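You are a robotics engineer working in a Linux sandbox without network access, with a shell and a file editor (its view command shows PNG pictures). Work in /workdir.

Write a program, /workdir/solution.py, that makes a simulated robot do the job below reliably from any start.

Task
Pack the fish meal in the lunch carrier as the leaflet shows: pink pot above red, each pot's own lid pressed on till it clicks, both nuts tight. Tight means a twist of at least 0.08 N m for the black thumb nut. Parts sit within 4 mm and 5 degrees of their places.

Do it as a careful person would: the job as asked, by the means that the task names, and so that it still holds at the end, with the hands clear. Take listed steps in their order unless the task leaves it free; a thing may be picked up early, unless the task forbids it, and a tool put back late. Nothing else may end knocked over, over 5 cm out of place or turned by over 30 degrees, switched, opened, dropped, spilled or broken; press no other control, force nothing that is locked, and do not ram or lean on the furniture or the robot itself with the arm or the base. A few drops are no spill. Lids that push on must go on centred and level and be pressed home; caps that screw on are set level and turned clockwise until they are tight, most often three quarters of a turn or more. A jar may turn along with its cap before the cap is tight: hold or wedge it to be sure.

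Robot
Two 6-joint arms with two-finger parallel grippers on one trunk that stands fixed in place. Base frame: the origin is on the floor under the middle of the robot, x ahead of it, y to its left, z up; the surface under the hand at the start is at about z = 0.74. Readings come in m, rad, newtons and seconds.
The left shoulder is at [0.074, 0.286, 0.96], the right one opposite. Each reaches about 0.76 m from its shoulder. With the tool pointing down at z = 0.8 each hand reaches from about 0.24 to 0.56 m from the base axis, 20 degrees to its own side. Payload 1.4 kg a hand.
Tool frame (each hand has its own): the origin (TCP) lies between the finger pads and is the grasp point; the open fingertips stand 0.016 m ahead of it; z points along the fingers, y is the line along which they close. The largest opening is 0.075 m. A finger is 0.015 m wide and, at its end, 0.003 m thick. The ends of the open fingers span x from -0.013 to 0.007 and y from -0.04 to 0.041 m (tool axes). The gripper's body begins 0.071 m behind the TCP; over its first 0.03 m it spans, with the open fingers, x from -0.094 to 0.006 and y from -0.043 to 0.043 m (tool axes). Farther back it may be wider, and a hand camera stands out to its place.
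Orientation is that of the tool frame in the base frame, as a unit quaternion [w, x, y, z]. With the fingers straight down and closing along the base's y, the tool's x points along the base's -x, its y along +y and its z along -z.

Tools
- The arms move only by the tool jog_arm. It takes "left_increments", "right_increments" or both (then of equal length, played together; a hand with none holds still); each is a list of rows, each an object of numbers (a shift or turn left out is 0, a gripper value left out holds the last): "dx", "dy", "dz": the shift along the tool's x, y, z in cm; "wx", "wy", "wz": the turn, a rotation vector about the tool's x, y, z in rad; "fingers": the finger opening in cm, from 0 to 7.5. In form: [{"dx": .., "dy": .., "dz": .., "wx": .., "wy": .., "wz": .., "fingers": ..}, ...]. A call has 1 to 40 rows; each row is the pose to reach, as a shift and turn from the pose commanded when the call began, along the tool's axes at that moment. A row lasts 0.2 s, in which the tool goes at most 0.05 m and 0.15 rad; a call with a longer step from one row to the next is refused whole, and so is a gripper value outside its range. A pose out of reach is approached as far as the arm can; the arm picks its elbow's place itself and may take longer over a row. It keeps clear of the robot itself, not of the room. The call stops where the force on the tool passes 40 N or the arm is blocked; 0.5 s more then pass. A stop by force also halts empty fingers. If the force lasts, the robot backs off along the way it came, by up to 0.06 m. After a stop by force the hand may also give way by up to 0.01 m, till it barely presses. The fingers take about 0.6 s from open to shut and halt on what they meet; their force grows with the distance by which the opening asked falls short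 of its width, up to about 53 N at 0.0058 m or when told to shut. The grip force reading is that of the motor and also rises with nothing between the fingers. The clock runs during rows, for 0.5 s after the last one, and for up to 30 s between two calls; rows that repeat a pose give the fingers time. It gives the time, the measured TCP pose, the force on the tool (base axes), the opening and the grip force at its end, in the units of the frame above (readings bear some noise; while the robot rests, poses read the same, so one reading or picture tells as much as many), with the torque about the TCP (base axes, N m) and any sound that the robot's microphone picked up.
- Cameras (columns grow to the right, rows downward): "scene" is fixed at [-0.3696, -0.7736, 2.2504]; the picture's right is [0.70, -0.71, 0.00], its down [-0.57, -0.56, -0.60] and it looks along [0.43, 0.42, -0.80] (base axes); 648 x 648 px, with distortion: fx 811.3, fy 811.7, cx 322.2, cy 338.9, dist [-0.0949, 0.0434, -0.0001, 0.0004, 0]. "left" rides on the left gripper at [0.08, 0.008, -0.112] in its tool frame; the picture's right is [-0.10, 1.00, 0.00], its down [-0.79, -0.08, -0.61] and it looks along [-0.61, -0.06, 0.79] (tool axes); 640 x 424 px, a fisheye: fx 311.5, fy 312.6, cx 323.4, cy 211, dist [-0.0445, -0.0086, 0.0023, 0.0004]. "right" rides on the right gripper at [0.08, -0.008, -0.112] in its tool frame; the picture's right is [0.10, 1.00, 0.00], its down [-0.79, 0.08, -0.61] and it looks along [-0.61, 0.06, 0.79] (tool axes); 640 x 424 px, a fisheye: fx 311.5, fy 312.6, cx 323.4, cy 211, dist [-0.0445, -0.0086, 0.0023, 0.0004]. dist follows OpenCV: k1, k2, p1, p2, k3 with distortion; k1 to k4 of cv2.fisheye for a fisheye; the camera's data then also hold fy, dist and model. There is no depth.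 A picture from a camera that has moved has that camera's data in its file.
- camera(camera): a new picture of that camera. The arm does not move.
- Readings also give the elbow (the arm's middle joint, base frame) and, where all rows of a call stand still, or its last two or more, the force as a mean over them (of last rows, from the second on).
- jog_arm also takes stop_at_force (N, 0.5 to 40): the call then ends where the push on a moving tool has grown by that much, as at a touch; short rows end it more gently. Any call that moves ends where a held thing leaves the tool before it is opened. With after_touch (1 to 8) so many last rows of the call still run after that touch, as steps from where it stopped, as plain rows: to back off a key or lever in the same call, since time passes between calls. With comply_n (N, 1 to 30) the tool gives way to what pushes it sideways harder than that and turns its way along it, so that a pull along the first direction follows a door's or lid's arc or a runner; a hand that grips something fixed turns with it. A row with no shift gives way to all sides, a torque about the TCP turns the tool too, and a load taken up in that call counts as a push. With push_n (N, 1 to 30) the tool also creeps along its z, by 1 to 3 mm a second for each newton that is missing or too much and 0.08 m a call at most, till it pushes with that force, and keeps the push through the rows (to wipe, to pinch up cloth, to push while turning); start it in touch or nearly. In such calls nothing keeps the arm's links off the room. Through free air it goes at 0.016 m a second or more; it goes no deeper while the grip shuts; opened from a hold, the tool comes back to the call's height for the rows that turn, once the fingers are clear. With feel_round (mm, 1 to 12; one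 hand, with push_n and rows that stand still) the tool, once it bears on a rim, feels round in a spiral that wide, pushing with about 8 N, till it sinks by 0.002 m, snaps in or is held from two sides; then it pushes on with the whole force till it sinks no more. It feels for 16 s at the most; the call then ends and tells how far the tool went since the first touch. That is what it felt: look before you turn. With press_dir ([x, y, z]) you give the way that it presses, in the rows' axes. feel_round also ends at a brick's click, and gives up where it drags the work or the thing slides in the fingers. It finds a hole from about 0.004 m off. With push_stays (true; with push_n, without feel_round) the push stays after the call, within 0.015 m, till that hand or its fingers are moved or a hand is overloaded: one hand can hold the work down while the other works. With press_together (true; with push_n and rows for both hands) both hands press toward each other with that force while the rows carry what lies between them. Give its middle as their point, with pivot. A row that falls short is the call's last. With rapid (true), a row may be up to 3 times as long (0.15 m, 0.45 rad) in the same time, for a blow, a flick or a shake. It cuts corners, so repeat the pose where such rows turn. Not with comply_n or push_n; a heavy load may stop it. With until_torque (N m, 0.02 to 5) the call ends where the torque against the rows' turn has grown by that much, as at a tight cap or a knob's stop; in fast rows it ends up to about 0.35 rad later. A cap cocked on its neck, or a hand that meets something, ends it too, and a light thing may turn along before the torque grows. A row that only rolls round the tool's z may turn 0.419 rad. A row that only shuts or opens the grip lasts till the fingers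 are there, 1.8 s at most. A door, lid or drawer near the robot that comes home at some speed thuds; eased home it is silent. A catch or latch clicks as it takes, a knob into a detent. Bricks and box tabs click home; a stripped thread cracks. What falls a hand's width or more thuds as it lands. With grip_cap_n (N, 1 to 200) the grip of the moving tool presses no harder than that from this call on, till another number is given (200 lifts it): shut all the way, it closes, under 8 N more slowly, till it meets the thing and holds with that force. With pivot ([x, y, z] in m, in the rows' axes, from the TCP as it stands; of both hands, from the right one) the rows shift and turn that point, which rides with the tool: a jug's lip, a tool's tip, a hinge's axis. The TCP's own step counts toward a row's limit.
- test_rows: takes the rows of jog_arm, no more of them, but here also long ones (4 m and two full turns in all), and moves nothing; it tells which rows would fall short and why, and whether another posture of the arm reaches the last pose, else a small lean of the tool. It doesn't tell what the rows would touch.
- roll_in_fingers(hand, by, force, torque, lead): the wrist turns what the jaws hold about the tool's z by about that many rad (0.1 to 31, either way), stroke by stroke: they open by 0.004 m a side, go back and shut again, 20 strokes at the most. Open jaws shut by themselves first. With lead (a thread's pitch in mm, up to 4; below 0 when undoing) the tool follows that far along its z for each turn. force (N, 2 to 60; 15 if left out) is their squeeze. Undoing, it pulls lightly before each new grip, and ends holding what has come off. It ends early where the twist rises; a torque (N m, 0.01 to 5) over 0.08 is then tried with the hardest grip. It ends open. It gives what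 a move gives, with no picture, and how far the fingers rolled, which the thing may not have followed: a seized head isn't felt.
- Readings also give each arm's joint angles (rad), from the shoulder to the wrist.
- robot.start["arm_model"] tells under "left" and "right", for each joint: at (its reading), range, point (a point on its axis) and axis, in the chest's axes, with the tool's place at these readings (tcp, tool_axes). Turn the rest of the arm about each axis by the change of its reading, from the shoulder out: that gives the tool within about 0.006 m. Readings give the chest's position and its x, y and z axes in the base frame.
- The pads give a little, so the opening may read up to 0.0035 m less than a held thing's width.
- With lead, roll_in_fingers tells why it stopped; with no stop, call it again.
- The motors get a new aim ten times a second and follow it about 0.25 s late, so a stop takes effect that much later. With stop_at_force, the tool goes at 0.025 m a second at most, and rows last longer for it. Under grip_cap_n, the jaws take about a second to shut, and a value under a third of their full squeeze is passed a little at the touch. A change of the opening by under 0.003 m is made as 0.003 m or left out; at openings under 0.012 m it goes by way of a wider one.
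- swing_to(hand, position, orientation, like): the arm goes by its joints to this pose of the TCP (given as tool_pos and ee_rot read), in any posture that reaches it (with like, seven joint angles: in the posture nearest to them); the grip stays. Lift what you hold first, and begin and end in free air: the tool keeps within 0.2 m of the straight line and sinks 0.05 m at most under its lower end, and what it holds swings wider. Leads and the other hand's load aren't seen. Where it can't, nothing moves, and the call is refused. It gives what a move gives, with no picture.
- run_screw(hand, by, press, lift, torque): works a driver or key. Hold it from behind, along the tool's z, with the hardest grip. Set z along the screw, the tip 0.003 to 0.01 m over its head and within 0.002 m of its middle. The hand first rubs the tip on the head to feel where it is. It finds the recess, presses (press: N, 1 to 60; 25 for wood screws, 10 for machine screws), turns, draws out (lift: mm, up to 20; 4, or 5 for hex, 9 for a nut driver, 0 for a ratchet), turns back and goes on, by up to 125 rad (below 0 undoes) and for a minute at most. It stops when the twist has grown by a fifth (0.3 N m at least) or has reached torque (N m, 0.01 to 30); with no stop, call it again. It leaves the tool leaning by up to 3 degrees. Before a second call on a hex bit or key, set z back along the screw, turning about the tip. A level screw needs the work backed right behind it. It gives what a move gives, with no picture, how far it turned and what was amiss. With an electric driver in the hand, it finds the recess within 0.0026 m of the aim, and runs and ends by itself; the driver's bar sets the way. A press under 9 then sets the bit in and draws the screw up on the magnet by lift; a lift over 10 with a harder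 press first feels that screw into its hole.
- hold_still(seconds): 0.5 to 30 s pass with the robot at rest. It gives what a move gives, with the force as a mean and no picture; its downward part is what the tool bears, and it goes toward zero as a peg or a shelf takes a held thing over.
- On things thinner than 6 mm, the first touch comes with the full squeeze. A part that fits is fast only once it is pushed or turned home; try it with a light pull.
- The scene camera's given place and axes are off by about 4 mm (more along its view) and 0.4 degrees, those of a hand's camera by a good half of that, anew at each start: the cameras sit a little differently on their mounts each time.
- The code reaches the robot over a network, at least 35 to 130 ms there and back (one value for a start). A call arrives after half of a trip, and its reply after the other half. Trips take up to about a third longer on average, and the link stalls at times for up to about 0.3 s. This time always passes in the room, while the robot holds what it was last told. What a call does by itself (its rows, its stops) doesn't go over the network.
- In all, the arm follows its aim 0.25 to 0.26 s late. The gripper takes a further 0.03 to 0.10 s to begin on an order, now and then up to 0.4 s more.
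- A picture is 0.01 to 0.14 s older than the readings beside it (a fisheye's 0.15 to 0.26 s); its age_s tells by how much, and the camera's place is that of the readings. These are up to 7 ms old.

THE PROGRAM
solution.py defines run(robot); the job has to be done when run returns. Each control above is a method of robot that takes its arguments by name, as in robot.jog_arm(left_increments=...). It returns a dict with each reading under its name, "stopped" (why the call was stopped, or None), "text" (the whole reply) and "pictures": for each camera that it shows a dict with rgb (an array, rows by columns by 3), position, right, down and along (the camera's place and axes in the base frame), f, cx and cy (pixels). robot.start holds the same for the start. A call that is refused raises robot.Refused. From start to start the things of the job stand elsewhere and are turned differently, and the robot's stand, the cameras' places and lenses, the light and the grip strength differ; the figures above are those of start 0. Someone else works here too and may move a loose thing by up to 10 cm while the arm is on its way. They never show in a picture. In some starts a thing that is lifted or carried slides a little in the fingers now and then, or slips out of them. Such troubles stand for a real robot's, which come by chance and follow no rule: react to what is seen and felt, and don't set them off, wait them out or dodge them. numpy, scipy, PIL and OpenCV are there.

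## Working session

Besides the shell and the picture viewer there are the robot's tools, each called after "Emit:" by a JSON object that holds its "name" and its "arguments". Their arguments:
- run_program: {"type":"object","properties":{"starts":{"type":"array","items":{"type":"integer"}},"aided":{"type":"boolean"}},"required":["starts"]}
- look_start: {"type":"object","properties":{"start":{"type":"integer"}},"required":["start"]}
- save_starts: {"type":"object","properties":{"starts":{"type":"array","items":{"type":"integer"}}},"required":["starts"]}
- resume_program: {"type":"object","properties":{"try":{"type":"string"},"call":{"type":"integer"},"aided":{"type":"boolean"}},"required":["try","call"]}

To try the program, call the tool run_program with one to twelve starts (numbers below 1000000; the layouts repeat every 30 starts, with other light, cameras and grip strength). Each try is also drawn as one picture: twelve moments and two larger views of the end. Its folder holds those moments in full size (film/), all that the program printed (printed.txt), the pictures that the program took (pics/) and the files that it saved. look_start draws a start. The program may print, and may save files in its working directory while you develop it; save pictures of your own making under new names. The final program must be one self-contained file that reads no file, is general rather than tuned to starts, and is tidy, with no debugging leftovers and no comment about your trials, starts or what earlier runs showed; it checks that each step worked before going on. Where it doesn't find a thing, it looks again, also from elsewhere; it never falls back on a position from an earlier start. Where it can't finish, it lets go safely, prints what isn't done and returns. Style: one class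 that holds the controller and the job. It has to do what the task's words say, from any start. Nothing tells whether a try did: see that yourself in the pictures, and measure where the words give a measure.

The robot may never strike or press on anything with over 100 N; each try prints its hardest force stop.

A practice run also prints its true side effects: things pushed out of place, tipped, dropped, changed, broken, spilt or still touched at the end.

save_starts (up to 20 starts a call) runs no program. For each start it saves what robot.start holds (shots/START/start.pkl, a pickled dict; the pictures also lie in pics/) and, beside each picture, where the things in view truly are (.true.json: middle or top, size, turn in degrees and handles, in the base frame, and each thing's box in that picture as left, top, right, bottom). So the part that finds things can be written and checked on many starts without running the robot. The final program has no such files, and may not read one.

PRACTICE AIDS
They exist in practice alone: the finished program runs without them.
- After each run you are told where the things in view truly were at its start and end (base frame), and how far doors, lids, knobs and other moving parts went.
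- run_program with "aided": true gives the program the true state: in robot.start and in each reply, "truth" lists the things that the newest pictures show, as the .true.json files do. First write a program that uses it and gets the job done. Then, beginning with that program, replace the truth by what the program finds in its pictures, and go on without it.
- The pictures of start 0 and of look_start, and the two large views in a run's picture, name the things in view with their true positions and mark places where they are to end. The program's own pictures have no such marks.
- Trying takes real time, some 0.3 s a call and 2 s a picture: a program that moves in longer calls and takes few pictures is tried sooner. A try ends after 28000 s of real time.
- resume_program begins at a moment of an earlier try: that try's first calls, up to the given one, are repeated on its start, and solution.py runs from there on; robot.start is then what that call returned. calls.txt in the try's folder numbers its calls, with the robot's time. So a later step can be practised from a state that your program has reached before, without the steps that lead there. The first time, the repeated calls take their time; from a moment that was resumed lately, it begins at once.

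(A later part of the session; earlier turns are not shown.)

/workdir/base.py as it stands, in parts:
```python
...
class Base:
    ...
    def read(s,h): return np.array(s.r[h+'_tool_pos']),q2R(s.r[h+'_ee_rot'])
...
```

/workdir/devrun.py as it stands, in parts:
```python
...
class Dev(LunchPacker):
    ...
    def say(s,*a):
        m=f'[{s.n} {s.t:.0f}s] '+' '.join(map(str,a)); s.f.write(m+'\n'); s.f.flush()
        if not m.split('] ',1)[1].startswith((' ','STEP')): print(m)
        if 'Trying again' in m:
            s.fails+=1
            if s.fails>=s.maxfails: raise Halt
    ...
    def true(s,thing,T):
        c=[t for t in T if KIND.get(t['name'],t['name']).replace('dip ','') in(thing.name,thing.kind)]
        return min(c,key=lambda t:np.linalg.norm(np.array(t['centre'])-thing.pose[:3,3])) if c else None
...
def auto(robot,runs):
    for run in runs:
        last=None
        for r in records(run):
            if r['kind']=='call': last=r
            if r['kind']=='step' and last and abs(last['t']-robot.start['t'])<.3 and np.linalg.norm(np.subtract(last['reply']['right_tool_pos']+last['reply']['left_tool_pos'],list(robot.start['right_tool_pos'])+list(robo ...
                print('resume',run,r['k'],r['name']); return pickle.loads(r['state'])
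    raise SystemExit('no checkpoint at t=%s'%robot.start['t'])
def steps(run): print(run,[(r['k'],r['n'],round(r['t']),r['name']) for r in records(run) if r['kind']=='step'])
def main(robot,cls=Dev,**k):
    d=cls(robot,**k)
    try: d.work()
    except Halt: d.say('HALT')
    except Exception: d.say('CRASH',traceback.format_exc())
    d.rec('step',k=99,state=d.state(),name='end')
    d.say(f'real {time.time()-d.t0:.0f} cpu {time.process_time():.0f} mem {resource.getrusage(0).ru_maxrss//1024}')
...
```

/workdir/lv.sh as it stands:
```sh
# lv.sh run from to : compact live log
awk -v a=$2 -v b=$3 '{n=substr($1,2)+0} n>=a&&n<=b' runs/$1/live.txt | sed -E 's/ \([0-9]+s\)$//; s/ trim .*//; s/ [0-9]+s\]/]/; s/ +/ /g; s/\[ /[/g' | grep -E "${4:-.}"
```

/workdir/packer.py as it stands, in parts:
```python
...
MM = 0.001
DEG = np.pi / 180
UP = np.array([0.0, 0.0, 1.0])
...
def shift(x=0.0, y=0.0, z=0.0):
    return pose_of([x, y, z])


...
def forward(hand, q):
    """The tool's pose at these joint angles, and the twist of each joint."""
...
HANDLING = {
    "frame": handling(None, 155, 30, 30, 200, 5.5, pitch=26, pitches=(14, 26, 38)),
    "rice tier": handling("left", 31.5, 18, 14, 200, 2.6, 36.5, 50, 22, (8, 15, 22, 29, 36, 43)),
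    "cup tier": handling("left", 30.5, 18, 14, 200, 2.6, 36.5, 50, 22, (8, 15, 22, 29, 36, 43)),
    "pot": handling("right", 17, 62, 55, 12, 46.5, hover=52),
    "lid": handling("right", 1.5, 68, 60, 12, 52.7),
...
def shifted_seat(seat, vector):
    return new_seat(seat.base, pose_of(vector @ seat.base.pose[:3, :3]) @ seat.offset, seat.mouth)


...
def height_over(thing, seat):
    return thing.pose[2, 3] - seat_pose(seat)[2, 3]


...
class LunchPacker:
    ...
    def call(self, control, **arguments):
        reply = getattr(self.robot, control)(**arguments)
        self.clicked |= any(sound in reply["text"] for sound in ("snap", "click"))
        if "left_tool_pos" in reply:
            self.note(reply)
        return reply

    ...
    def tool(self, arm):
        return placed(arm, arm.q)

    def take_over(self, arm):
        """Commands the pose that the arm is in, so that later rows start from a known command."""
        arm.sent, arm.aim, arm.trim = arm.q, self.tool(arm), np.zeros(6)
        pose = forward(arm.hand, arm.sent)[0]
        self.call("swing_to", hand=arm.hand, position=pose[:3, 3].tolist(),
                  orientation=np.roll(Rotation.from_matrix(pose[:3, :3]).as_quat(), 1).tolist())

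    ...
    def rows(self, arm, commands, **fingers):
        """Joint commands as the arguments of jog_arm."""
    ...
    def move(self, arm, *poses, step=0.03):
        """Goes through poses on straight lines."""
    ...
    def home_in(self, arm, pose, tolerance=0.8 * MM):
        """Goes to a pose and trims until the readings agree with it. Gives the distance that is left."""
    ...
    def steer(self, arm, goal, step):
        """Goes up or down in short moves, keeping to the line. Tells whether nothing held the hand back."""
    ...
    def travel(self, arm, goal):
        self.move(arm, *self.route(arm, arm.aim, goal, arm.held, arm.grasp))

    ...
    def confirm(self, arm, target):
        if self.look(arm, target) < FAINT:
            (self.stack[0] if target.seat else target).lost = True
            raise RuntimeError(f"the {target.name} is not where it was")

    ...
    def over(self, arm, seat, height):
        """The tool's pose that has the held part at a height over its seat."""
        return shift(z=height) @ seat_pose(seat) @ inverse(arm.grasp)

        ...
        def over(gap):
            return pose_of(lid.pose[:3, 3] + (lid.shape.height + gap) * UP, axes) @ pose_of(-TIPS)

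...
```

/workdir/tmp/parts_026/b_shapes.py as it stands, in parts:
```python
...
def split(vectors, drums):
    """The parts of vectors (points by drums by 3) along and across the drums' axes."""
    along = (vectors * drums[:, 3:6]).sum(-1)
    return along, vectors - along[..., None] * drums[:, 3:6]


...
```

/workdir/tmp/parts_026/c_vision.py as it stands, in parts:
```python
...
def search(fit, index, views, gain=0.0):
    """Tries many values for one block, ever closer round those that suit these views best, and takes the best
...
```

```bash
cd /workdir; grep -n "STEP.*nut\|Trying" runs/024_start37/live.txt; sh lv.sh 024_start37 1440 1790 "look|plan|Trying" | cut -c1-250 | head -50
```

```text
88:[284 305s] Trying again: the fingers don't get down round the yellow pot
444:[1163 1071s] STEP 20 fit_part nut black real 2105
497:[1283 1173s] STEP 21 tighten_nut black nut real 2316
537:[1454 1530s] STEP 22 fit_part nut black real 2900
679:[1767 1764s] Trying again: the black nut does not go in
710:[1848 1834s] STEP 23 tighten_nut black nut real 3538
[1443] look l #321 black nut sup 0.34 moved [2.3 2.9 0.2] -0.5 z 913.4 tilt 0.5 || T [-2.3 -0.1 1.9] tilt 0
[1457] plan black nut right [595. -400.] cost 1.2 pitch 21 hd -10 -> -18
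[1461] look r #323 black nut sup 0.45 moved [4.2 -3.7 2.6] 0.1 z 744.9 tilt 1.5 || T [-3.3 -2.2 1.4] tilt 0
[1464] look r #324 black nut sup 0.36 moved [-1.8 -0.2 0.8] 0.0 z 745.8 tilt 3.2 || T [-4.8 -2.5 2.2] tilt 0
[1472] look r #325 black nut sup 0.27 moved [0.7 1. -0.2] -0.0 z 745.6 tilt 2.5 || T [-4.2 -1.5 2.1] tilt 0
[1475] look r #326 - sup 0.52 | held 0.52 [-1.2 -1.1 1.1] [-0.2 -1. -0.1] tilt 2.1
[1479] look r #327 frame sup 0.31 moved [-0.4 -3.4 4. ] -5.3 z 745.1 tilt 1.1 | held 0.55 [-0.3 -0. 0.5] [0.1 -0.1 -0.1] tilt 1.0 miss [5.8 3.6 20.8] side 6.8 || T [-4.3 -1.4 5.6] tilt 0 rel [1.5 1.1 -4.2] htilt 1
[1486] look r #329 frame sup 0.32 moved [0.6 -0. -1. ] 0.1 z 744.1 tilt 1.3 | held 0.56 [-0. -0. 0.] [0. -0. -0.] tilt 0.1 miss [-0.5 -0.5 20.5] side 0.7 || T [-3.8 -1.1 4.6] tilt 0 rel [1.1 1.3 -3.2] htilt 1
[1490] look r #331 frame sup 0.33 moved [2.7 -2.2 -3.6] -0.3 z 740.6 tilt 2.0 | held 0.55 [-0.3 0. 0.4] [0. -0.2 -0. ] tilt 0.1 miss [-2.1 -0.6 18.6] side 2.2 || T [-1.3 -2.2 1. ] tilt 0 rel [-1. 2.1 -0.4] htilt 2
[1499] look r #333 frame sup 0.33 moved [-0.8 2.1 0.7] 0.4 z 741.3 tilt 1.6 | held 0.49 [-0.1 -0. 0.1] [0.2 -0. -0.1] tilt 0.3 miss [-0.3 -0.6 11.7] side 0.7 || T [-1.6 -0.8 1.7] tilt 0 rel [-0.3 -0.3 0. ] htilt 1
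[1510] look r #335 frame sup 0.33 moved [0.6 -1.3 -1.5] 0.2 z 739.8 tilt 1.8 | held 0.46 [-0.5 0.1 0.6] [-0.1 -0.2 0. ] tilt 0.7 miss [0. -0.5 7.9] side 0.5 || T [-1. -1.8 0.2] tilt 0 rel [1.2 0.1 0.3] htilt 2
[1515] look r #337 frame sup 0.30 moved [-1.5 0.1 6.6] -1.0 z 746.3 tilt 1.2 | held 0.55 [0.3 -0. -0.4] [-0. 0.1 0. ] tilt 0.8 miss [3.9 2.3 12.8] side 4.5 || T [-2.8 -2.6 6.8] tilt 0 rel [1.9 0.3 -5.2] htilt 1
[1522] look r #339 frame sup 0.31 moved [-1. 1.5 -2.2] 0.1 z 744.2 tilt 0.9 | held 0.55 [0.1 0. -0.2] [0. 0. -0.] tilt 0.1 miss [0.2 -1.2 22.2] side 1.2 || T [-3.9 -1.6 4.7] tilt 0 rel [2.3 0.5 -2.9] htilt 1
[1528] look r #341 frame sup 0.30 moved [0.1 -0.4 -0.4] 1.2 z 743.8 tilt 1.2 | held 0.56 [0. 0. 0.] [-0.1 0. 0. ] tilt 0.3 miss [-1. -0.9 17.1] side 1.4 || T [-3.9 -1.4 4.3] tilt 0 rel [2.2 1.1 -2.8] htilt 1
[1535] look r #343 frame sup 0.32 moved [1.4 -1. -2.3] -0.0 z 741.5 tilt 1.7 | held 0.53 [-0.1 -0.1 0.1] [0. 0. 0.] tilt 0.2 miss [-1.4 -0.9 14.1] side 1.7 || T [-2.4 -1.6 2. ] tilt 0 rel [0.8 1. -1.3] htilt 1
[1541] look r #345 frame sup 0.32 moved [0.5 -0.9 -1. ] -0.3 z 740.5 tilt 2.2 | held 0.50 [-0.1 0.1 0.1] [-0.1 -0.2 0. ] tilt 0.2 miss [-0.6 -0.4 13.4] side 0.7 || T [-1.5 -1.8 1. ] tilt 0 rel [0.8 1.1 -0.7] htilt 1
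[1552] look r #347 frame sup 0.33 moved [0.6 2.3 -0.6] -0.0 z 739.9 tilt 1.6 | held 0.45 [-0.1 -0. 0.2] [0.2 0.1 -0.1] tilt 0.3 miss [0.1 0.2 7.6] side 0.2 || T [-1.5 -0.4 0.4] tilt 0 rel [-0.2 -0.3 0.2] htilt 1
[1557] look r #349 frame sup 0.31 moved [-2.1 -0.1 4.6] -0.7 z 744.5 tilt 0.8 | held 0.54 [0.5 -0. -0.7] [-0.1 0.2 0.1] tilt 0.3 miss [4.1 4.2 19.8] side 5.9 || T [-3.9 -1.8 4.9] tilt 0 rel [2. 0.9 -3.2] htilt 1
[1565] look r #351 frame sup 0.31 moved [-1.4 0.8 -0.8] -0.0 z 743.7 tilt 0.9 | held 0.55 [0.1 -0. -0. ] [0. 0.1 -0. ] tilt 0.1 miss [-2. -0.6 21.4] side 2.1 || T [-4.6 -1. 4.2] tilt 0 rel [2.5 1.1 -2.9] htilt 1
[1572] look r #353 frame sup 0.31 moved [2.8 -3.3 -3.1] 0.7 z 740.6 tilt 2.3 | held 0.56 [0. -0. -0.1] [0. -0.1 -0. ] tilt 0.4 miss [-5.1 -1.1 19.5] side 5.2 || T [-1.7 -1.8 1. ] tilt 0 rel [-0.9 1.6 0.6] htilt 2
[1581] look r #355 frame sup 0.32 moved [-0.2 -0.1 0.6] -0.5 z 741.2 tilt 2.2 | held 0.46 [-0.5 0.1 0.7] [0. -0.4 -0. ] tilt 0.4 miss [-1.1 1.4 10.8] side 1.8 || T [-1.5 -2.3 1.6] tilt 0 rel [1. 0.5 -0.5] htilt 1
[1586] look r #357 frame sup 0.32 moved [1. 1.3 1.6] 0.2 z 742.7 tilt 1.5 | held 0.46 [-0. -0. 0.] [0. 0. -0.] tilt 0.1 miss [-1.3 1.3 10.3] side 1.8 || T [-1.2 -2. 3.2] tilt 0 rel [0.4 0.4 -2.3] htilt 1
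[1596] look r #359 frame sup 0.32 moved [0.3 -0.4 -2.1] -0.3 z 740.7 tilt 1.8 | held 0.45 [0.2 -0. -0.3] [0. 0.3 -0. ] tilt 0.4 miss [-1.1 0.9 7. ] side 1.4 || T [-0.9 -1.9 1.1] tilt 0 rel [0.3 0.2 -0.3] htilt 1
[1601] look r #361 frame sup 0.31 moved [-2.3 0.8 2.9] -0.7 z 743.5 tilt 1.2 | held 0.54 [0.2 -0. -0.3] [-0.2 0. 0.1] tilt 0.3 miss [2. 2.9 23.7] side 3.5 || T [-3.4 -2.1 4. ] tilt 0 rel [1.5 0.7 -3.1] htilt 1
[1606] look r #363 frame sup 0.31 moved [0.3 0.7 -0.6] 1.2 z 742.9 tilt 1.0 | held 0.56 [-0.1 0. 0.1] [0.1 -0.1 -0. ] tilt 0.6 miss [-1.6 -2.7 23.3] side 3.2 || T [-2.4 -1.9 3.4] tilt 0 rel [1.8 -0.3 -2.1] htilt 1
[1618] look r #365 frame sup 0.32 moved [2.3 -0.9 -1.7] -0.4 z 741.2 tilt 1.6 | held 0.56 [-0.2 -0. 0.2] [0. -0. -0.] tilt 0.2 miss [2.7 -1.8 17.7] side 3.3 || T [-1. -1.6 1.6] tilt 0 rel [-0.1 0.4 -0.6] htilt 1
[1624] look r #367 frame sup 0.31 moved [-1.3 0.4 1.3] -0.2 z 742.5 tilt 1.6 | held 0.56 [0.2 -0.1 -0.4] [-0.1 0.1 0. ] tilt 0.1 miss [3.3 -0.6 12.7] side 3.3 || T [-2.6 -1.3 3. ] tilt 0 rel [0.8 0.4 -1.5] htilt 1
[1633] look r #369 frame sup 0.33 moved [1.7 -1.9 -1.2] 0.2 z 741.3 tilt 2.2 | held 0.49 [0.1 -0. -0. ] [0.1 0.1 -0. ] tilt 0.4 miss [-1.9 -2.1 13.2] side 2.8 || T [-0.1 -2.2 1.7] tilt 0 rel [-1.2 0.1 -0.7] htilt 1
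[1640] look r #371 frame sup 0.31 moved [0.2 -2.3 -0.4] -0.3 z 740.9 tilt 2.6 | held 0.56 [-0.1 0.1 0.1] [0. -0.2 -0. ] tilt 0.2 miss [2.3 0.7 13.1] side 2.4 || T [-0.2 -4. 1.3] tilt 0 rel [-0.7 2.3 0.6] htilt 1
[1648] look r #373 frame sup 0.32 moved [-2.5 3.2 1. ] -0.1 z 741.9 tilt 2.3 | held 0.56 [-0. 0. -0.] [-0. 0. 0.] tilt 0.2 miss [3.7 -2.9 11.9] side 4.7 || T [-2.3 -1.2 2.3] tilt 0 rel [-0. 1.3 -1. ] htilt 1
[1659] look r #375 frame sup 0.32 moved [-0.5 1.3 -2. ] 0.3 z 739.8 tilt 2.1 | held 0.48 [-0.3 0. 0.5] [0. 0. -0.] tilt 0.8 miss [2.7 -1.8 7.8] side 3.2 || T [-2.6 -0.3 0.3] tilt 0 rel [0.4 0.1 -0.4] htilt 2
[1664] look r #377 frame sup 0.30 moved [-1.2 0.1 4.9] -0.2 z 744.7 tilt 1.1 | held 0.54 [0.1 -0. -0.1] [-0.1 -0.2 0.1] tilt 0.2 miss [2.3 3. 17.9] side 3.8 || T [-4.3 -1.8 5.2] tilt 0 rel [2.5 1.2 -4. ] htilt 1
[1672] look r #379 frame sup 0.31 moved [-0.4 -0.9 -0.7] -0.0 z 744.0 tilt 1.4 | held 0.56 [0.3 0. -0.4] [-0. 0.3 0. ] tilt 0.4 miss [-4.4 2.3 22.7] side 5.0 || T [-4.3 -2.2 4.5] tilt 0 rel [2.1 1.9 -3.1] htilt 1
[1682] look r #381 frame sup 0.31 moved [1.6 -1.2 -3. ] 0.4 z 741.0 tilt 2.4 | held 0.53 [-0.1 -0. 0.2] [0.1 -0.2 -0. ] tilt 0.4 miss [-5.5 -1.1 18.4] side 5.6 || T [-2. -1.8 1.4] tilt 0 rel [1.1 0.5 0.2] htilt 2
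[1689] look r #383 frame sup 0.32 moved [2.2 1. 0. ] -0.0 z 741.0 tilt 1.6 | held 0.46 [-0.2 0.1 0.2] [-0. -0.1 -0. ] tilt 0.2 miss [-3.1 3. 12.6] side 4.3 || T [-0.8 -2. 1.5] tilt 0 rel [-0.4 0.3 -0.8] htilt 1
[1694] look r #385 frame sup 0.32 moved [0. 0.9 -0.2] 0.2 z 740.8 tilt 1.3 | held 0.46 [0.1 -0. -0.1] [0. -0. -0.] tilt 0.2 miss [-3.7 1.5 12.7] side 4.0 || T [-0.5 -1.6 1.3] tilt 0 rel [-0.6 -0.4 -0.1] htilt 1
[1705] look r #387 frame sup 0.32 moved [-0.6 -0.5 0.1] -0.4 z 740.9 tilt 1.6 | held 0.42 [0.3 -0. -0.4] [-0. 0.5 0. ] tilt 0.4 miss [-2.6 1.3 7.4] side 2.9 || T [-1. -1.7 1.3] tilt 0 rel [0.3 0.3 -0.3] htilt 1
[1710] look r #389 frame sup 0.31 moved [-1.8 0.7 3.4] -0.3 z 744.3 tilt 0.8 | held 0.55 [-0.2 -0.1 0.3] [0.1 -0.2 -0. ] tilt 0.1 miss [4.6 2.5 19. ] side 5.2 || T [-3.3 -2.2 4.8] tilt 0 rel [2.6 0.1 -3.2] htilt 1
[1717] look r #391 frame sup 0.30 moved [0.5 -1.4 -0. ] -0.5 z 744.2 tilt 1.2 | held 0.54 [0.1 -0. -0.2] [-0.1 -0.1 0. ] tilt 0.1 miss [2.5 -0.8 20.4] side 2.6 || T [-2.7 -2.9 4.7] tilt 0 rel [1.3 1.1 -3.5] htilt 1
[1723] look r #393 frame sup 0.30 moved [0.2 -0.4 -0.2] 0.2 z 744.0 tilt 1.4 | held 0.56 [-0. 0.1 0. ] [-0. -0.1 -0. ] tilt 0.1 miss [2.8 -2.3 16.8] side 3.6 || T [-2.7 -3. 4.5] tilt 0 rel [1.5 1.1 -2.7] htilt 1
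[1727] look r #395 frame sup 0.31 moved [0.7 -0.8 -2.9] 0.8 z 741.1 tilt 2.3 | held 0.55 [0.1 0. -0. ] [-0.1 0.2 0. ] tilt 0.2 miss [0.4 -4.5 16.6] side 4.5 || T [-1.4 -2.3 1.5] tilt 0 rel [0.4 1. -0.4] htilt 1
[1734] look r #397 frame sup 0.30 moved [-0.4 1.6 2.2] 0.1 z 743.3 tilt 1.7 | held 0.56 [-0.1 0. 0.1] [0.1 -0.2 -0.1] tilt 0.2 miss [5.4 -0.6 11.7] side 5.4 || T [-2.8 -1.8 3.8] tilt 0 rel [0.6 0.9 -2.4] htilt 1
[1741] look r #399 frame sup 0.31 moved [-0.1 -0.7 -2.8] 0.1 z 740.6 tilt 2.3 | held 0.54 [0. -0. 0.] [-0.1 0. 0. ] tilt 0.1 miss [1.7 -2.4 15.4] side 3.0 || T [-2. -1.4 1. ] tilt 0 rel [-0.1 1.3 0.5] htilt 1
[1751] look r #401 frame sup 0.32 moved [1.3 0.2 -0. ] -0.3 z 740.6 tilt 2.0 | held 0.56 [0.1 0. -0.1] [-0. 0.2 0. ] tilt 0.2 miss [2.2 0.7 12.8] side 2.3 || T [-1.1 -1.7 1. ] tilt 0 rel [-1.2 1.6 -0.3] htilt 1
[1762] look r #403 frame sup 0.32 moved [0.2 -0.9 -0.5] -0.3 z 740.1 tilt 2.3 | held 0.47 [0.1 -0. -0.2] [0. -0.1 0. ] tilt 0.4 miss [3.2 -0. 7.5] side 3.2 || T [-0.7 -2.1 0.5] tilt 0 rel [-0.5 0.2 0.7] htilt 2
[1767] look r #405 frame sup 0.30 moved [-4.1 2.5 4.4] 0.6 z 744.5 tilt 1.4 | held 0.57 [-0.1 0. 0.2] [0. 0.1 -0. ] tilt 1.1 miss [2.6 -1.8 14.5] side 3.1 || T [-4.5 -1.2 5. ] tilt 0 rel [2.1 0.5 -3.4] htilt 1
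[1767] Trying again: the black nut does not go in
[1771] look r #407 - sup 0.54 | held 0.54 [0.3 -0.1 -0.4] [0.1 0.1 -0. ] tilt 0.3
[1786] look r #408 black nut sup 0.42 moved [-0.7 1.4 0.2] 0.0 z 745.8 tilt 2.2 || T [-3.3 -0.8 2.2] tilt 0
[1787] plan black nut right [597. -402.] cost 1.1 pitch 27 hd 10 -> 98
```

```bash
cd /workdir; cat > t65.py <<'E'
"""post-descent looks of inserts in aided runs: estimated and true height over the seat"""
import sys,glob,re,numpy as np
kind=sys.argv[1]
num=lambda s:np.array(s.split(),float)
for run in sorted(sum([glob.glob(f'runs/{r}_start*') for r in sys.argv[2:]],[])):
    L=open(run+'/live.txt').read().split('\n'); step='';out=[];prev=None
    for i,l in enumerate(L):
        if 'STEP' in l:
            step=l
            if 'fit_part '+kind in l: out.append('|')
        if 'fit_part '+kind not in step: continue
        m=re.search(r'miss \[(.*?)\] side (\S+).* rel \[(.*?)\]',l)
        if not m: continue
        miss,rel=num(m[1]),num(m[3])
        s=re.search(r'steer \d+ calls (\w+) \[(.*?)\]',L[i-1])
        if s and num(s[2])[2]>4.5 and miss[2]<12: out.append('%.1f(%.1f;l%.0f;s%.1f)'%(miss[2],miss[2]-rel[2],num(s[2])[2],np.hypot(*(prev[0]-prev[1])[:2]) if prev else -1))
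        prev=miss,rel
    print(run[5:],' '.join(out))
E
python3 t65.py nut 023 024 | cut -c1-330; python3 t65.py handle 023 024 | cut -c1-250
```

```text
023_start14 | -0.5(0.6;l10;s0.9) | 4.0(0.7;l10;s0.8)
023_start15 | 0.2(-0.6;l9;s1.1) | 1.2(0.1;l8;s1.8)
023_start16 | 7.9(9.1;l17;s2.5) -0.4(-0.5;l8;s0.4) | 6.1(9.4;l14;s3.9) 4.5(9.3;l13;s3.8) -5.3(2.3;l5;s1.9) 7.0(9.0;l14;s3.4) 6.5(9.4;l15;s3.0) 7.2(9.4;l14;s3.7) 6.5(9.0;l14;s7.0)
023_start17 | 0.4(-0.8;l10;s0.7) | -0.6(0.4;l8;s0.6)
023_start18 | 0.6(0.0;l10;s0.3) | -1.8(0.0;l8;s1.2)
023_start19 | 0.3(-0.3;l9;s0.5) | -1.0(0.6;l7;s1.1)
023_start31 | -1.2(0.0;l8;s0.6) | 0.4(-1.1;l10;s1.7)
023_start35 | 3.0(0.4;l9;s1.1) | 0.5(0.1;l8;s0.9)
023_start62 | 8.8(8.2;l16;s2.0) 7.1(7.6;l14;s1.7) 9.8(8.6;l18;s3.5) 0.6(0.1;l9;s1.9) | -0.7(0.4;l9;s1.0)
023_start69 | 0.3(-2.0;l9;s3.3) | -0.3(1.1;l9;s2.0)
024_start30 | 0.4(0.8;l11;s1.7) | 0.4(-0.6;l9;s4.0)
024_start33 | 0.3(-0.1;l8;s0.9) | -1.7(-0.3;l8;s1.4)
024_start34 | 9.3(8.6;l16;s1.0) -0.3(-1.2;l8;s1.3) | 0.3(0.1;l9;s1.3)
024_start36 | 1.4(-2.4;l9;s2.4) | 0.7(0.6;l10;s1.7)
024_start37 | 11.4(10.1;l20;s1.9) 2.4(2.4;l11;s0.3) | 7.9(7.6;l16;s0.3) 7.6(7.4;l16;s2.1) 7.0(7.3;l14;s1.9) 7.8(8.2;l15;s5.6) 7.4(7.7;l16;s3.6) 7.5(6.8;l16;s3.5) -2.2(0.1;l7;s0.3)
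024_start38 | 1.4(-0.6;l10;s1.9) | -0.3(0.3;l9;s2.1)
024_start41 | -0.1(-0.2;l9;s0.9) | 0.6(0.2;l10;s1.4)
024_start43 | 9.6(8.8;l17;s1.9) 9.0(8.2;l18;s2.3) 9.6(8.1;l17;s3.4) -1.9(-0.9;l8;s1.1) | 6.5(9.9;l15;s2.9) 5.5(9.4;l14;s2.5) 6.1(9.4;l15;s3.3) -0.9(3.4;l8;s0.5)
024_start46 | 0.3(-1.0;l9;s1.8) | 0.4(0.6;l9;s1.5)
024_start47 | -0.0(-0.0;l8;s0.5) | -0.7(0.2;l8;s0.4)
023_start14 | -2.5(1.0;l10;s0.4)
023_start15 | 4.5(5.0;l12;s0.7)
023_start16 | 9.4(14.0;l20;s1.8) 9.3(13.0;l18;s4.4) 11.4(15.0;l20;s1.7) 0.6(0.0;l8;s2.3)
023_start17 | 1.7(3.1;l11;s0.9)
023_start18 | -0.5(1.0;l8;s1.7)
023_start19 | -1.2(1.0;l7;s2.1)
023_start31 | -0.5(1.0;l7;s1.9)
023_start35 | 3.2(4.0;l12;s1.1)
023_start62 | 1.7(4.0;l10;s0.7)
023_start69 | 0.1(1.0;l9;s1.7)
024_start30 | 1.2(2.0;l10;s0.3)
024_start33 | -0.3(0.0;l8;s0.4)
024_start34 | 0.5(1.0;l8;s0.6)
024_start36 | 3.2(4.0;l12;s0.7)
024_start37 | 0.4(1.0;l8;s2.6)
024_start38 | 0.0(1.0;l10;s1.7)
024_start41 | 0.8(1.1;l9;s0.8)
024_start43 | -0.1(1.0;l9;s2.0)
024_start46 | -0.2(1.0;l11;s1.9)
024_start47 | 0.4(1.0;l10;s2.7)
```

```bash
cd /workdir; python3 -c "
import devrun
devrun.steps('024_start43'); devrun.steps('024_start37')"; sed -n 1,164p parts/a_geo.py
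```

```text
024_start43 [(1, 0, 0, 'explore '), (2, 44, 80, 'stand_frame '), (3, 92, 155, 'fit_part rice tier'), (4, 196, 246, 'fit_part cup tier'), (5, 369, 395, 'fit_part pot yellow'), (6, 433, 459, 'fit_part pot red'), (7, 498, 522, 'fit_part lid red'), (8, 554, 574, 'press_lid red lid'), (9, 573, 594, 'fit_part lid yellow'), (10, 634, 652, 'press_lid yellow lid'), (11, 654, 673, 'fit_part cup tier'), (12, 719, 736, 'fit_part pot green'), (13, 782, 800, 'fit_part pot pink'), (14, 864, 878, 'fit_part lid pink'), (15, 962, 976, 'press_lid pink lid'), (16, 979, 994, 'fit_part lid green'), (17, 1046, 1057, 'press_lid green lid'), (18, 1065, 1077, 'fit_part cover'), (19, 1125, 1137, 'fit_part handle'), (20, 1195, 1205, 'fit_part nut black'), (21, 1466, 1442, 'tighten_nut black nut'), (22, 1676, 1847, 'fit_part nut black'), (23, 1858, 2007, 'tighten_nut black nut'), (99, 2033, 2385, 'end')]
024_start37 [(1, 0, 0, 'explore '), (2, 44, 76, 'stand_frame '), (3, 90, 144, 'fit_part rice tier'), (4, 193, 224, 'fit_part cup tier'), (5, 269, 285, 'fit_part pot yellow'), (6, 352, 360, 'fit_part pot red'), (7, 455, 447, 'fit_part lid red'), (8, 514, 498, 'press_lid red lid'), (9, 532, 515, 'fit_part lid yellow'), (10, 590, 567, 'press_lid yellow lid'), (11, 607, 583, 'fit_part cup tier'), (12, 680, 647, 'fit_part pot green'), (13, 752, 712, 'fit_part pot pink'), (14, 820, 773, 'fit_part lid pink'), (15, 905, 845, 'press_lid pink lid'), (16, 923, 862, 'fit_part lid green'), (17, 981, 914, 'press_lid green lid'), (18, 1002, 934, 'fit_part cover'), (19, 1068, 991, 'fit_part handle'), (20, 1163, 1071, 'fit_part nut black'), (21, 1283, 1173, 'tighten_nut black nut'), (22, 1454, 1530, 'fit_part nut black'), (23, 1848, 1834, 'tighten_nut black nut'), (99, 2078, 2242, 'end')]
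"""Packs a lunch carrier with two arms, guided by the hand cameras.

Poses are 4 x 4 matrices in the base frame. A twist is (shift, turn) about the base origin.
"""
from collections import Counter
from itertools import combinations, product
from types import SimpleNamespace

import cv2
import numpy as np
from scipy.spatial.transform import Rotation

MM = 0.001
DEG = np.pi / 180
UP = np.array([0.0, 0.0, 1.0])
SIDE = {"left": 1, "right": -1}


# ---------------------------------------------------------------- poses

def skew(v):
    return np.array([[0, -v[2], v[1]], [v[2], 0, -v[0]], [-v[1], v[0], 0]])


def screw(twist):
    """The motion that a twist makes in unit time."""
    angle = np.linalg.norm(twist[3:]) + 1e-7
    k = skew(twist[3:]) / angle
    sine, versine = np.sin(angle), 2 * np.sin(angle / 2) ** 2
    drift = np.eye(3) + versine / angle * k + (1 - sine / angle) * k @ k
    return pose_of(drift @ twist[:3], np.eye(3) + sine * k + versine * k @ k)


def pose_of(position, axes=np.eye(3)):
    pose = np.eye(4)
    pose[:3, :3], pose[:3, 3] = axes, position
    return pose


def turn(axis, angle):
    """A turn about the x (0), y (1) or z (2) axis."""
    pose, i, j = np.eye(4), (axis + 1) % 3, (axis + 2) % 3
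    pose[i, i] = pose[j, j] = np.cos(angle)
    pose[j, i] = np.sin(angle)
    pose[i, j] = -pose[j, i]
    return pose


def shift(x=0.0, y=0.0, z=0.0):
    return pose_of([x, y, z])


def inverse(pose):
    return pose_of(-pose[:3, 3] @ pose[:3, :3], pose[:3, :3].T)


def apply(pose, points):
    return np.asarray(points) @ pose[:3, :3].T + pose[:3, 3]


def rotvec(pose):
    return Rotation.from_matrix(pose[:3, :3]).as_rotvec()


def yaw_of(pose):
    return np.arctan2(pose[1, 0], pose[0, 0])


def tilt_of(pose):
    return np.arccos(np.clip(pose[2, 2], -1, 1))


def upright(position, yaw=0.0):
    return pose_of(position) @ turn(2, yaw)


def wrap(angle, period=2 * np.pi):
    return (angle + period / 2) % period - period / 2


def apart(a, b):
    """Distance of two poses as seen from above."""
    return np.linalg.norm(a[:2, 3] - b[:2, 3])


def about(point):
    """The twists of three shifts and three turns about a point, as columns."""
    return np.block([[np.eye(3), skew(point)], [np.zeros((3, 3)), np.eye(3)]])


def pointing(heading, pitch, lean=0.0):
    """The tool pointing down, tipped toward a heading and leaning to one side."""
    return turn(2, heading) @ turn(0, lean) @ turn(1, np.pi - pitch)


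# ---------------------------------------------------------------- the arms

JOINT_LOW = np.array([-2.583, -1.536, 0.3, -1.536, 0.035, -2.059])
JOINT_HIGH = np.array([3.019, 2.059, 3.054, 1.536, 3.107, 2.059])
JOINT_STIFFNESS = np.array([80.0, 80.0, 80.0, 15.0, 10.0, 10.0])
JOINT_ERROR = np.array([0.5, 0.4, 0.5, 3.0, 2.5, 3.0]) * DEG
JOINT_PLAY = np.array([0.1, 0.1, 0.12, 0.17, 0.14, 0.12]) * DEG
UPPER_ARM, FOREARM, WRIST = 0.264, (0.245, 0.06), 0.074


def shoulder(hand):
    return np.array([0.06, 0.3 * SIDE[hand], 0.96])


def forward(hand, q):
    """The tool's pose at these joint angles, and the twist of each joint."""
    s = SIDE[hand]
    links = ((shoulder(hand), 2, -s, q[0]), ((0.02, 0, 0), 1, 1, q[1]),
             ((0, 0, UPPER_ARM), 1, 1, q[2] - np.pi / 2), ((FOREARM[0], 0, FOREARM[1]), 1, 1, q[3]),
             ((WRIST, 0, 0), 2, s, q[4] - np.pi / 2), ((0, 0, 0), 0, -s, q[5]))
    pose, twists = np.eye(4), np.empty((6, 6))
    for i, (offset, axis, sign, angle) in enumerate(links):
        pose = pose @ pose_of(offset) @ turn(axis, sign * angle)
        twists[3:, i] = sign * pose[:3, axis]
        twists[:3, i] = skew(pose[:3, 3]) @ twists[3:, i]
    return pose @ shift(0.1663, 0, -0.044) @ turn(1, np.pi / 2), twists


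def backward(hand, pose):
    """The joint angles for a pose of the tool, or None if it is out of reach."""
    s = SIDE[hand]
    wrist = apply(pose, (-0.044, 0, -0.1663)) - shoulder(hand)
    azimuth = np.arctan2(wrist[1], wrist[0])
    rest = turn(2, -azimuth) @ pose @ turn(1, -np.pi / 2)
    yaw = np.arcsin(np.clip(rest[1, 0], -1, 1))
    pitch = wrap(np.arctan2(-rest[2, 0], rest[0, 0]) - np.pi / 2) + np.pi / 2
    rest = turn(2, -yaw) @ turn(1, -pitch) @ rest
    out, up = np.hypot(*wrist[:2]) - 0.02 - WRIST * np.cos(pitch), wrist[2] + WRIST * np.sin(pitch)
    forearm = np.hypot(*FOREARM)
    cosine = (out ** 2 + up ** 2 - UPPER_ARM ** 2 - forearm ** 2) / (2 * UPPER_ARM * forearm)
    if abs(cosine) > 1:
        return None
    bend = np.arccos(cosine)
    lift = np.arctan2(out, up) - np.arctan2(forearm * np.sin(bend), UPPER_ARM + forearm * cosine)
    elbow = bend + np.arctan2(FOREARM[1], FOREARM[0])
    return np.array([-s * azimuth, lift, elbow, pitch - lift - elbow + np.pi / 2,
                     np.pi / 2 + s * yaw, -s * np.arctan2(rest[2, 1], rest[1, 1])])


def placed(arm, q):
    """Where the tool truly is at these joint readings."""
    return shift(*arm.fix[6:9]) @ forward(arm.hand, q + arm.fix[:6])[0]


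def angles_for(arm, pose):
    q = backward(arm.hand, shift(*-arm.fix[6:9]) @ pose)
    return None if q is None else q - arm.fix[:6]


def slack(arm, pose):
    """How far the joints stay from their stops at a pose; below 0 if it is out of reach."""
    q = angles_for(arm, pose)
    return -1.0 if q is None else min((q - JOINT_LOW).min(), (JOINT_HIGH - q).min())


def camera_mount(hand):
    axes = Rotation.from_euler("ZYX", [90 + 5.6 * SIDE[hand], 0, -37.73], degrees=True).as_matrix()
    return pose_of([0.0795, 0.0078 * SIDE[hand], -0.1114], axes)
```

```bash
cd /workdir; cat > exp3.py <<'E'
"""nut insertion with deliberate offsets: none / own spiral / feel_round"""
import devrun
from devrun import *
class X(Dev):
    maxfails=2
    def truez(s,arm):
        T=s.truth_all; n=s.true(arm.held,T); return np.array(n['centre'])*1e3,n['tilt']
    def look(s,arm,target=None):
        r=super().look(arm,target); s.truth_all=[t for sh in s.shots for t in sh[5]]; return r
    def spiral(s,arm,pose,r0,r1,turns,per=8):
        n=turns*per; a=np.arange(n+1)*2*np.pi/per; r=np.linspace(r0,r1,n+1)*MM
        s.move(arm,*[shift(x,y)@pose for x,y in zip(r*np.cos(a),r*np.sin(a))],pose,pose)
    def insert(s,arm,seat):
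        s.seat=seat; thing,how=arm.held,HANDLING[arm.held.kind]; entry=seat.mouth-how.entry
        s.travel(arm,s.over(arm,seat,entry+how.hover)); s.confirm(arm,seat.base); s.confirm(arm,seat.base)
        for variant,off,ang in s.TRIALS:
            mark=shifted_seat(seat,off*MM*np.array([np.cos(ang*DEG),np.sin(ang*DEG),0]))
            for gap in (0.007,0.004):
                s.home_in(arm,s.over(arm,mark,max(height_over(thing,mark),entry+gap)),MM)
                s.steer(arm,s.over(arm,mark,entry+gap),0.01); s.home_in(arm,s.over(arm,mark,entry+gap)); s.confirm(arm,seat.base)
            p0,_=s.truez(arm); down=s.over(arm,mark,-0.009); note=''
            s.steer(arm,shift(z=entry+0.002)@down,0.002)
            z0=s.tool(arm)[2,3]
            if variant[0]=='s':
                _,h,r0,r1,turns=variant
                s.spiral(arm,shift(z=0.009+h*MM)@down,r0,r1,turns); note='sank %.1f'%((z0-s.tool(arm)[2,3])*1e3)
            if variant[0]=='f':
                R=forward(arm.hand,arm.sent)[0][:3,:3]
                r=s.call('jog_arm',**s.rows(arm,[arm.sent]*2),push_n=variant[1],feel_round=variant[2],press_dir=(-UP@R).tolist())
                note='sank %.1f '%((z0-s.tool(arm)[2,3])*1e3)+str(r['stopped'])[:200]; s.take_over(arm)
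            else: s.steer(arm,down,0.003)
            s.confirm(arm,seat.base); p1,t1=s.truez(arm)
            s.say('TRIAL',variant,off,ang,p0,'->',p1,'tilt',t1,'est %.1f'%(height_over(thing,seat)*1e3),note)
            s.steer(arm,s.over(arm,seat,entry+0.008),0.008); s.confirm(arm,seat.base)
        raise Halt
E
cat > solution.py <<'E'
import sys; sys.path.insert(0,'/workdir')
import devrun,exp3
exp3.X.TRIALS=[(('n',),0,0)]+[(v,3,a) for v in (('s',3,2,8,4),('f',4,5),('n',)) for a in (0,90,180,270)]
def run(robot): devrun.main(robot,exp3.X,resume=devrun.auto(robot,['024_start43']))
E
cp packer.py tmp/solution_026.py
```

```text
(no output)
```

Emit:
{"name": "resume_program", "arguments": {"try": "024_start43", "call": 1195, "aided": true}}

```text
start 43: the program ran to its end; ended at 1687 s after 471 calls; force stops 0; side effects: carrier nut is still touched; picture: runs/027_start43/film.png
truly, at the start (base frame, m): carrier frame middle [0.455, 0.046, 0.833], turned 84.0 degrees; rice tier middle [0.464, 0.453, 0.769], turned -45.0 degrees; cup tier middle [0.464, 0.311, 0.769], turned -45.0 degrees; cup tier middle [0.304, 0.453, 0.769], turned -45.0 degrees; red dip pot middle [0.507, -0.253, 0.76], turned -90.0 degrees; yellow dip pot middle [0.598, -0.191, 0.756], turned -3.0 degrees; pink dip pot middle [0.465, -0.336, 0.76], turned -61.0 degrees; green dip pot middle [0.462, -0.186, 0.76], turned -90.0 degrees; round carrier cover middle [0.304, 0.311, 0.754], turned -90.0 degrees; carrier handle middle [0.277, -0.18, 0.765], turned -90.0 degrees; red dip lid middle [0.337, -0.234, 0.749], turned -80.0 degrees; yellow dip lid middle [0.367, -0.319, 0.749], turned -90.0 degrees; pink dip lid middle [0.412, -0.12, 0.749], turned -90.0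 degrees; green dip lid middle [0.412, -0.253, 0.749], turned -90.0 degrees; black thumb nut middle [0.309, -0.32, 0.751], turned -90.0 degrees; black thumb nut middle [0.243, -0.351, 0.752], turned 133.0 degrees
truly, at the end (base frame, m): carrier frame middle [0.338, 0.013, 0.833], turned 133.0 degrees; rice tier middle [0.339, 0.012, 0.773], turned -47.0 degrees; cup tier middle [0.339, 0.013, 0.865], turned -47.0 degrees; cup tier middle [0.339, 0.013, 0.819], turned -47.0 degrees; round carrier cover middle [0.338, 0.012, 0.896], turned -168.0 degrees; carrier handle middle [0.339, 0.012, 0.928], turned -47.0 degrees; black thumb nut middle [0.29, 0.062, 0.943], turned 58.0 degrees; left lunch tray middle [0.384, 0.382, 0.745], turned -90.0 degrees; lunch carrier leaflet middle [0.67, 0.08, 0.873], turned -90.0 degrees; right lunch tray middle [0.392, -0.22, 0.745], turned -90.0 degrees
resume 024_start43 20 fit_part nut black
[1286 1297s] TRIAL ('n',) 0 0 [295.  65. 940.] -> [292.  66. 925.] tilt 0 est -0.5 
[1322 1332s] TRIAL ('s', 3, 2, 8, 4) 3 0 [296.  65. 938.] -> [302.  66. 930.] tilt 2 est 4.0 sank 3.3
[1355 1364s] TRIAL ('s', 3, 2, 8, 4) 3 90 [296.  67. 939.] -> [295.  70. 935.] tilt 2 est 9.3 sank 0.0
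[1392 1400s] TRIAL ('s', 3, 2, 8, 4) 3 180 [292.  66. 940.] -> [289.  65. 925.] tilt 0 est -0.5 sank 1.2
[1428 1435s] TRIAL ('s', 3, 2, 8, 4) 3 270 [291.  61. 938.] -> [290.  64. 933.] tilt 2 est 8.7 sank 0.4
[1457 1474s] TRIAL ('f', 4, 5) 3 0 [294.  64. 938.] -> [294.  64. 935.] tilt 6 est 9.4 sank 0.6 None
[1489 1515s] TRIAL ('f', 4, 5) 3 90 [290.  67. 939.] -> [291.  66. 935.] tilt 5 est 10.6 sank 0.8 None
[1517 1554s] TRIAL ('f', 4, 5) 3 180 [288.  64. 938.] -> [289.  65. 925.] tilt 0 est -0.3 sank 8.6 None
[1543 1590s] TRIAL ('f', 4, 5) 3 270 [290.  61. 937.] -> [290.  61. 935.] tilt 5 est 10.3 sank 1.1 None
[1575 1616s] TRIAL ('n',) 3 0 [292.  64. 937.] -> [293.  65. 934.] tilt 1 est 9.3 
[1606 1640s] TRIAL ('n',) 3 90 [289.  67. 939.] -> [289.  68. 934.] tilt 1 est 10.4 
[1634 1662s] TRIAL ('n',) 3 180 [285.  64. 940.] -> [286.  64. 934.] tilt 1 est 10.4 
[1661 1683s] TRIAL ('n',) 3 270 [291.  61. 938.] -> [292.  62. 934.] tilt 1 est 9.6 
[1666 1687s] HALT
[1666 1687s] real 993 cpu 51 mem 138
```

```bash
cd /workdir; for k in pot lid cover "cup tier"; do echo "== $k"; python3 t65.py "$k" 023 024 | sed -E 's/;l[0-9]+;s[-0-9.]+//g; s/^[^ ]+ //' | tr -d '\n' | cut -c1-1500; echo; done
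```

```text
== pot
| 0.0(0.0) | -0.1(-0.1) | -0.0(0.1) | 0.5(45.7)| -0.4(-0.1) | -0.3(-0.2) | -0.3(-0.1) | 0.5(0.0)| 0.5(0.1) | -1.1(-0.1) | -0.1(46.2) | -0.3(45.8)| -0.4(0.1) | -0.6(-0.2) | -0.3(0.1) | -0.3(-0.1)| -0.4(0.1) | -0.3(0.1) | -0.2(46.0) | -0.2(46.2)| -0.4(0.0) | -0.1(-0.1) | 0.0(0.0) | -0.1(0.1)| -0.2(0.0) | -0.2(-0.1) | -0.0(0.0) | -0.5(0.1)| -0.1(0.0) | -0.1(-0.1) | -0.1(46.0) | -0.1(45.9)| 4.9(5.0) 1.0(0.3) | -0.3(-0.3) | -0.1(46.1) | 0.6(45.9)| 0.2(0.0) | -0.2(-0.1) | -0.0(0.0) | -0.2(-0.1)| 0.2(0.1) | -0.4(-0.1) | 0.3(0.0) | -0.2(0.0)| -0.2(0.1) | -0.7(-0.2) | -0.1(0.0) | 0.1(46.1)| -0.2(0.1) | -0.0(-0.1) | 0.0(0.0) | 0.4(-0.1)| 0.1(0.1) | 1.1(0.0) | 0.1(0.0) | 0.2(0.0)| 1.5(0.0) | -0.4(-0.2) | 0.1(0.1) | -0.4(-0.2)| 0.2(0.0) | 0.1(0.0) | 0.2(0.1) | -0.0(0.1)| -0.1(0.1) | -0.2(-0.1) | -0.2(46.1) | 0.3(46.0)| -0.0(0.3) | -0.4(-0.2) | 0.2(46.2) | -0.0(45.9)| 0.0(-0.1) | -0.0(0.1) | -0.0(-0.0) | 0.2(46.1)| 0.2(0.1) | 0.0(-0.1) | 0.1(0.0) | -0.1(0.2)

== lid
| 0.5(0.0) | 0.8(0.0) | 1.0(0.0) | 1.2(0.0)| 1.0(0.0) | 0.1(0.0) | 0.5(0.0) | 1.6(0.0)| 0.4(0.0) | 0.4(1.0) | 0.8(0.0) | 0.2(0.0)| 0.2(0.0) | 1.6(0.0) | 0.8(0.0) | 1.4(0.0)| 0.4(0.0) | 0.8(0.0) | 1.0(0.0) | 1.2(0.0)| 0.9(0.0) | 0.7(0.0) | 0.8(0.0) | 1.5(1.0)| 0.5(0.0) | 1.5(0.0) | 1.0(0.0) | 1.4(0.0)| 0.3(0.0) | 0.6(0.0) | 0.8(0.0) | 2.1(0.0)| 0.7(0.0) | 1.0(0.0) | 1.3(0.0) | 3.8(3.0) 1.7(0.0)| 0.5(0.0) | 0.8(0.0) | 1.1(0.0) | 1.7(0.1)| 0.2(0.0) | 1.8(0.0) | 0.4(0.0) | 1.9(1.0)| 0.7(0.0) | 1.6(0.0) | 1.0(0.0) | 1.7(0.0)| 0.5(0.0) | 1.0(0.0) | 0.8(1.0) | 1.5(0.0)| 6.5(3.0) 0.8(0.0) | 1.7(1.0) | 1.1(0.0) | 6.5(5.0) 6.0(5.0) 5.9(5.0) 4.5(5.0)| 0.5(0.0) | 1.4(0.0) | 0.9(0.0) | 1.0(0.0)| 0.5(0.0) | 1.4(0.0) | 0.7(0.0) | 5.6(5.0) 1.4(0.0)| 0.2(0.0) | 1.5(0.0) | 0.8(0.0) | 0.9(0.0)| 0.3(0.0) | 1.4(0.0) | 0.8(0.0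) | 0.4(1.0)| 0.8(1.0) | 1.3(1.0) | 1.0(0.0) | 1.1(0.0)| 0.4(0.0) | 0.6(0.0) | 1.1(0.0) | 1.7(0.0)

== cover
| 0.1(1.5)| -3.1(-0.4)| -3.0(-0.5)| -0.3(0.5)| -1.8(-0.5)| -2.7(0.5)| -0.8(-0.5)| -1.3(0.5)| -0.5(46.5)| -1.9(0.5)| -3.3(0.5)| -0.5(0.5)| -0.4(0.5)| -2.3(-0.5)| -2.8(0.5)| -1.3(0.5)| -3.2(0.5)| -3.8(0.5)| -2.4(-0.5)| -3.0(0.5)

== cup tier
| 0.6(0.5) | 1.1(1.5)| 0.9(0.5) | 0.8(0.5)| -0.8(0.5) | -0.5(-45.5)| 1.0(0.5) | 0.8(0.6)| -0.0(0.5) | 1.0(0.5)| 0.8(0.5) | 0.9(0.5)| 0.1(0.5) | 1.2(0.5)| 0.2(1.5) | 1.1(1.5)| 0.9(0.5) | 1.7(1.6)| 0.9(0.5) | 0.9(0.5)| 0.6(0.5) | 0.1(-45.5)| -0.7(0.6) | 0.3(0.5)| 1.2(1.5) | 0.5(0.5)| 1.0(-0.5) | 0.3(0.5)| 0.5(0.5) | 0.6(0.5)| 0.3(0.5) | 1.0(0.5)| 1.3(1.5) | -1.5(0.5)| 1.5(2.5) 0.1(0.5) | 0.4(0.5)| -0.4(0.5) | 0.4(0.5)| 0.3(0.5) | 0.6(0.5)
```

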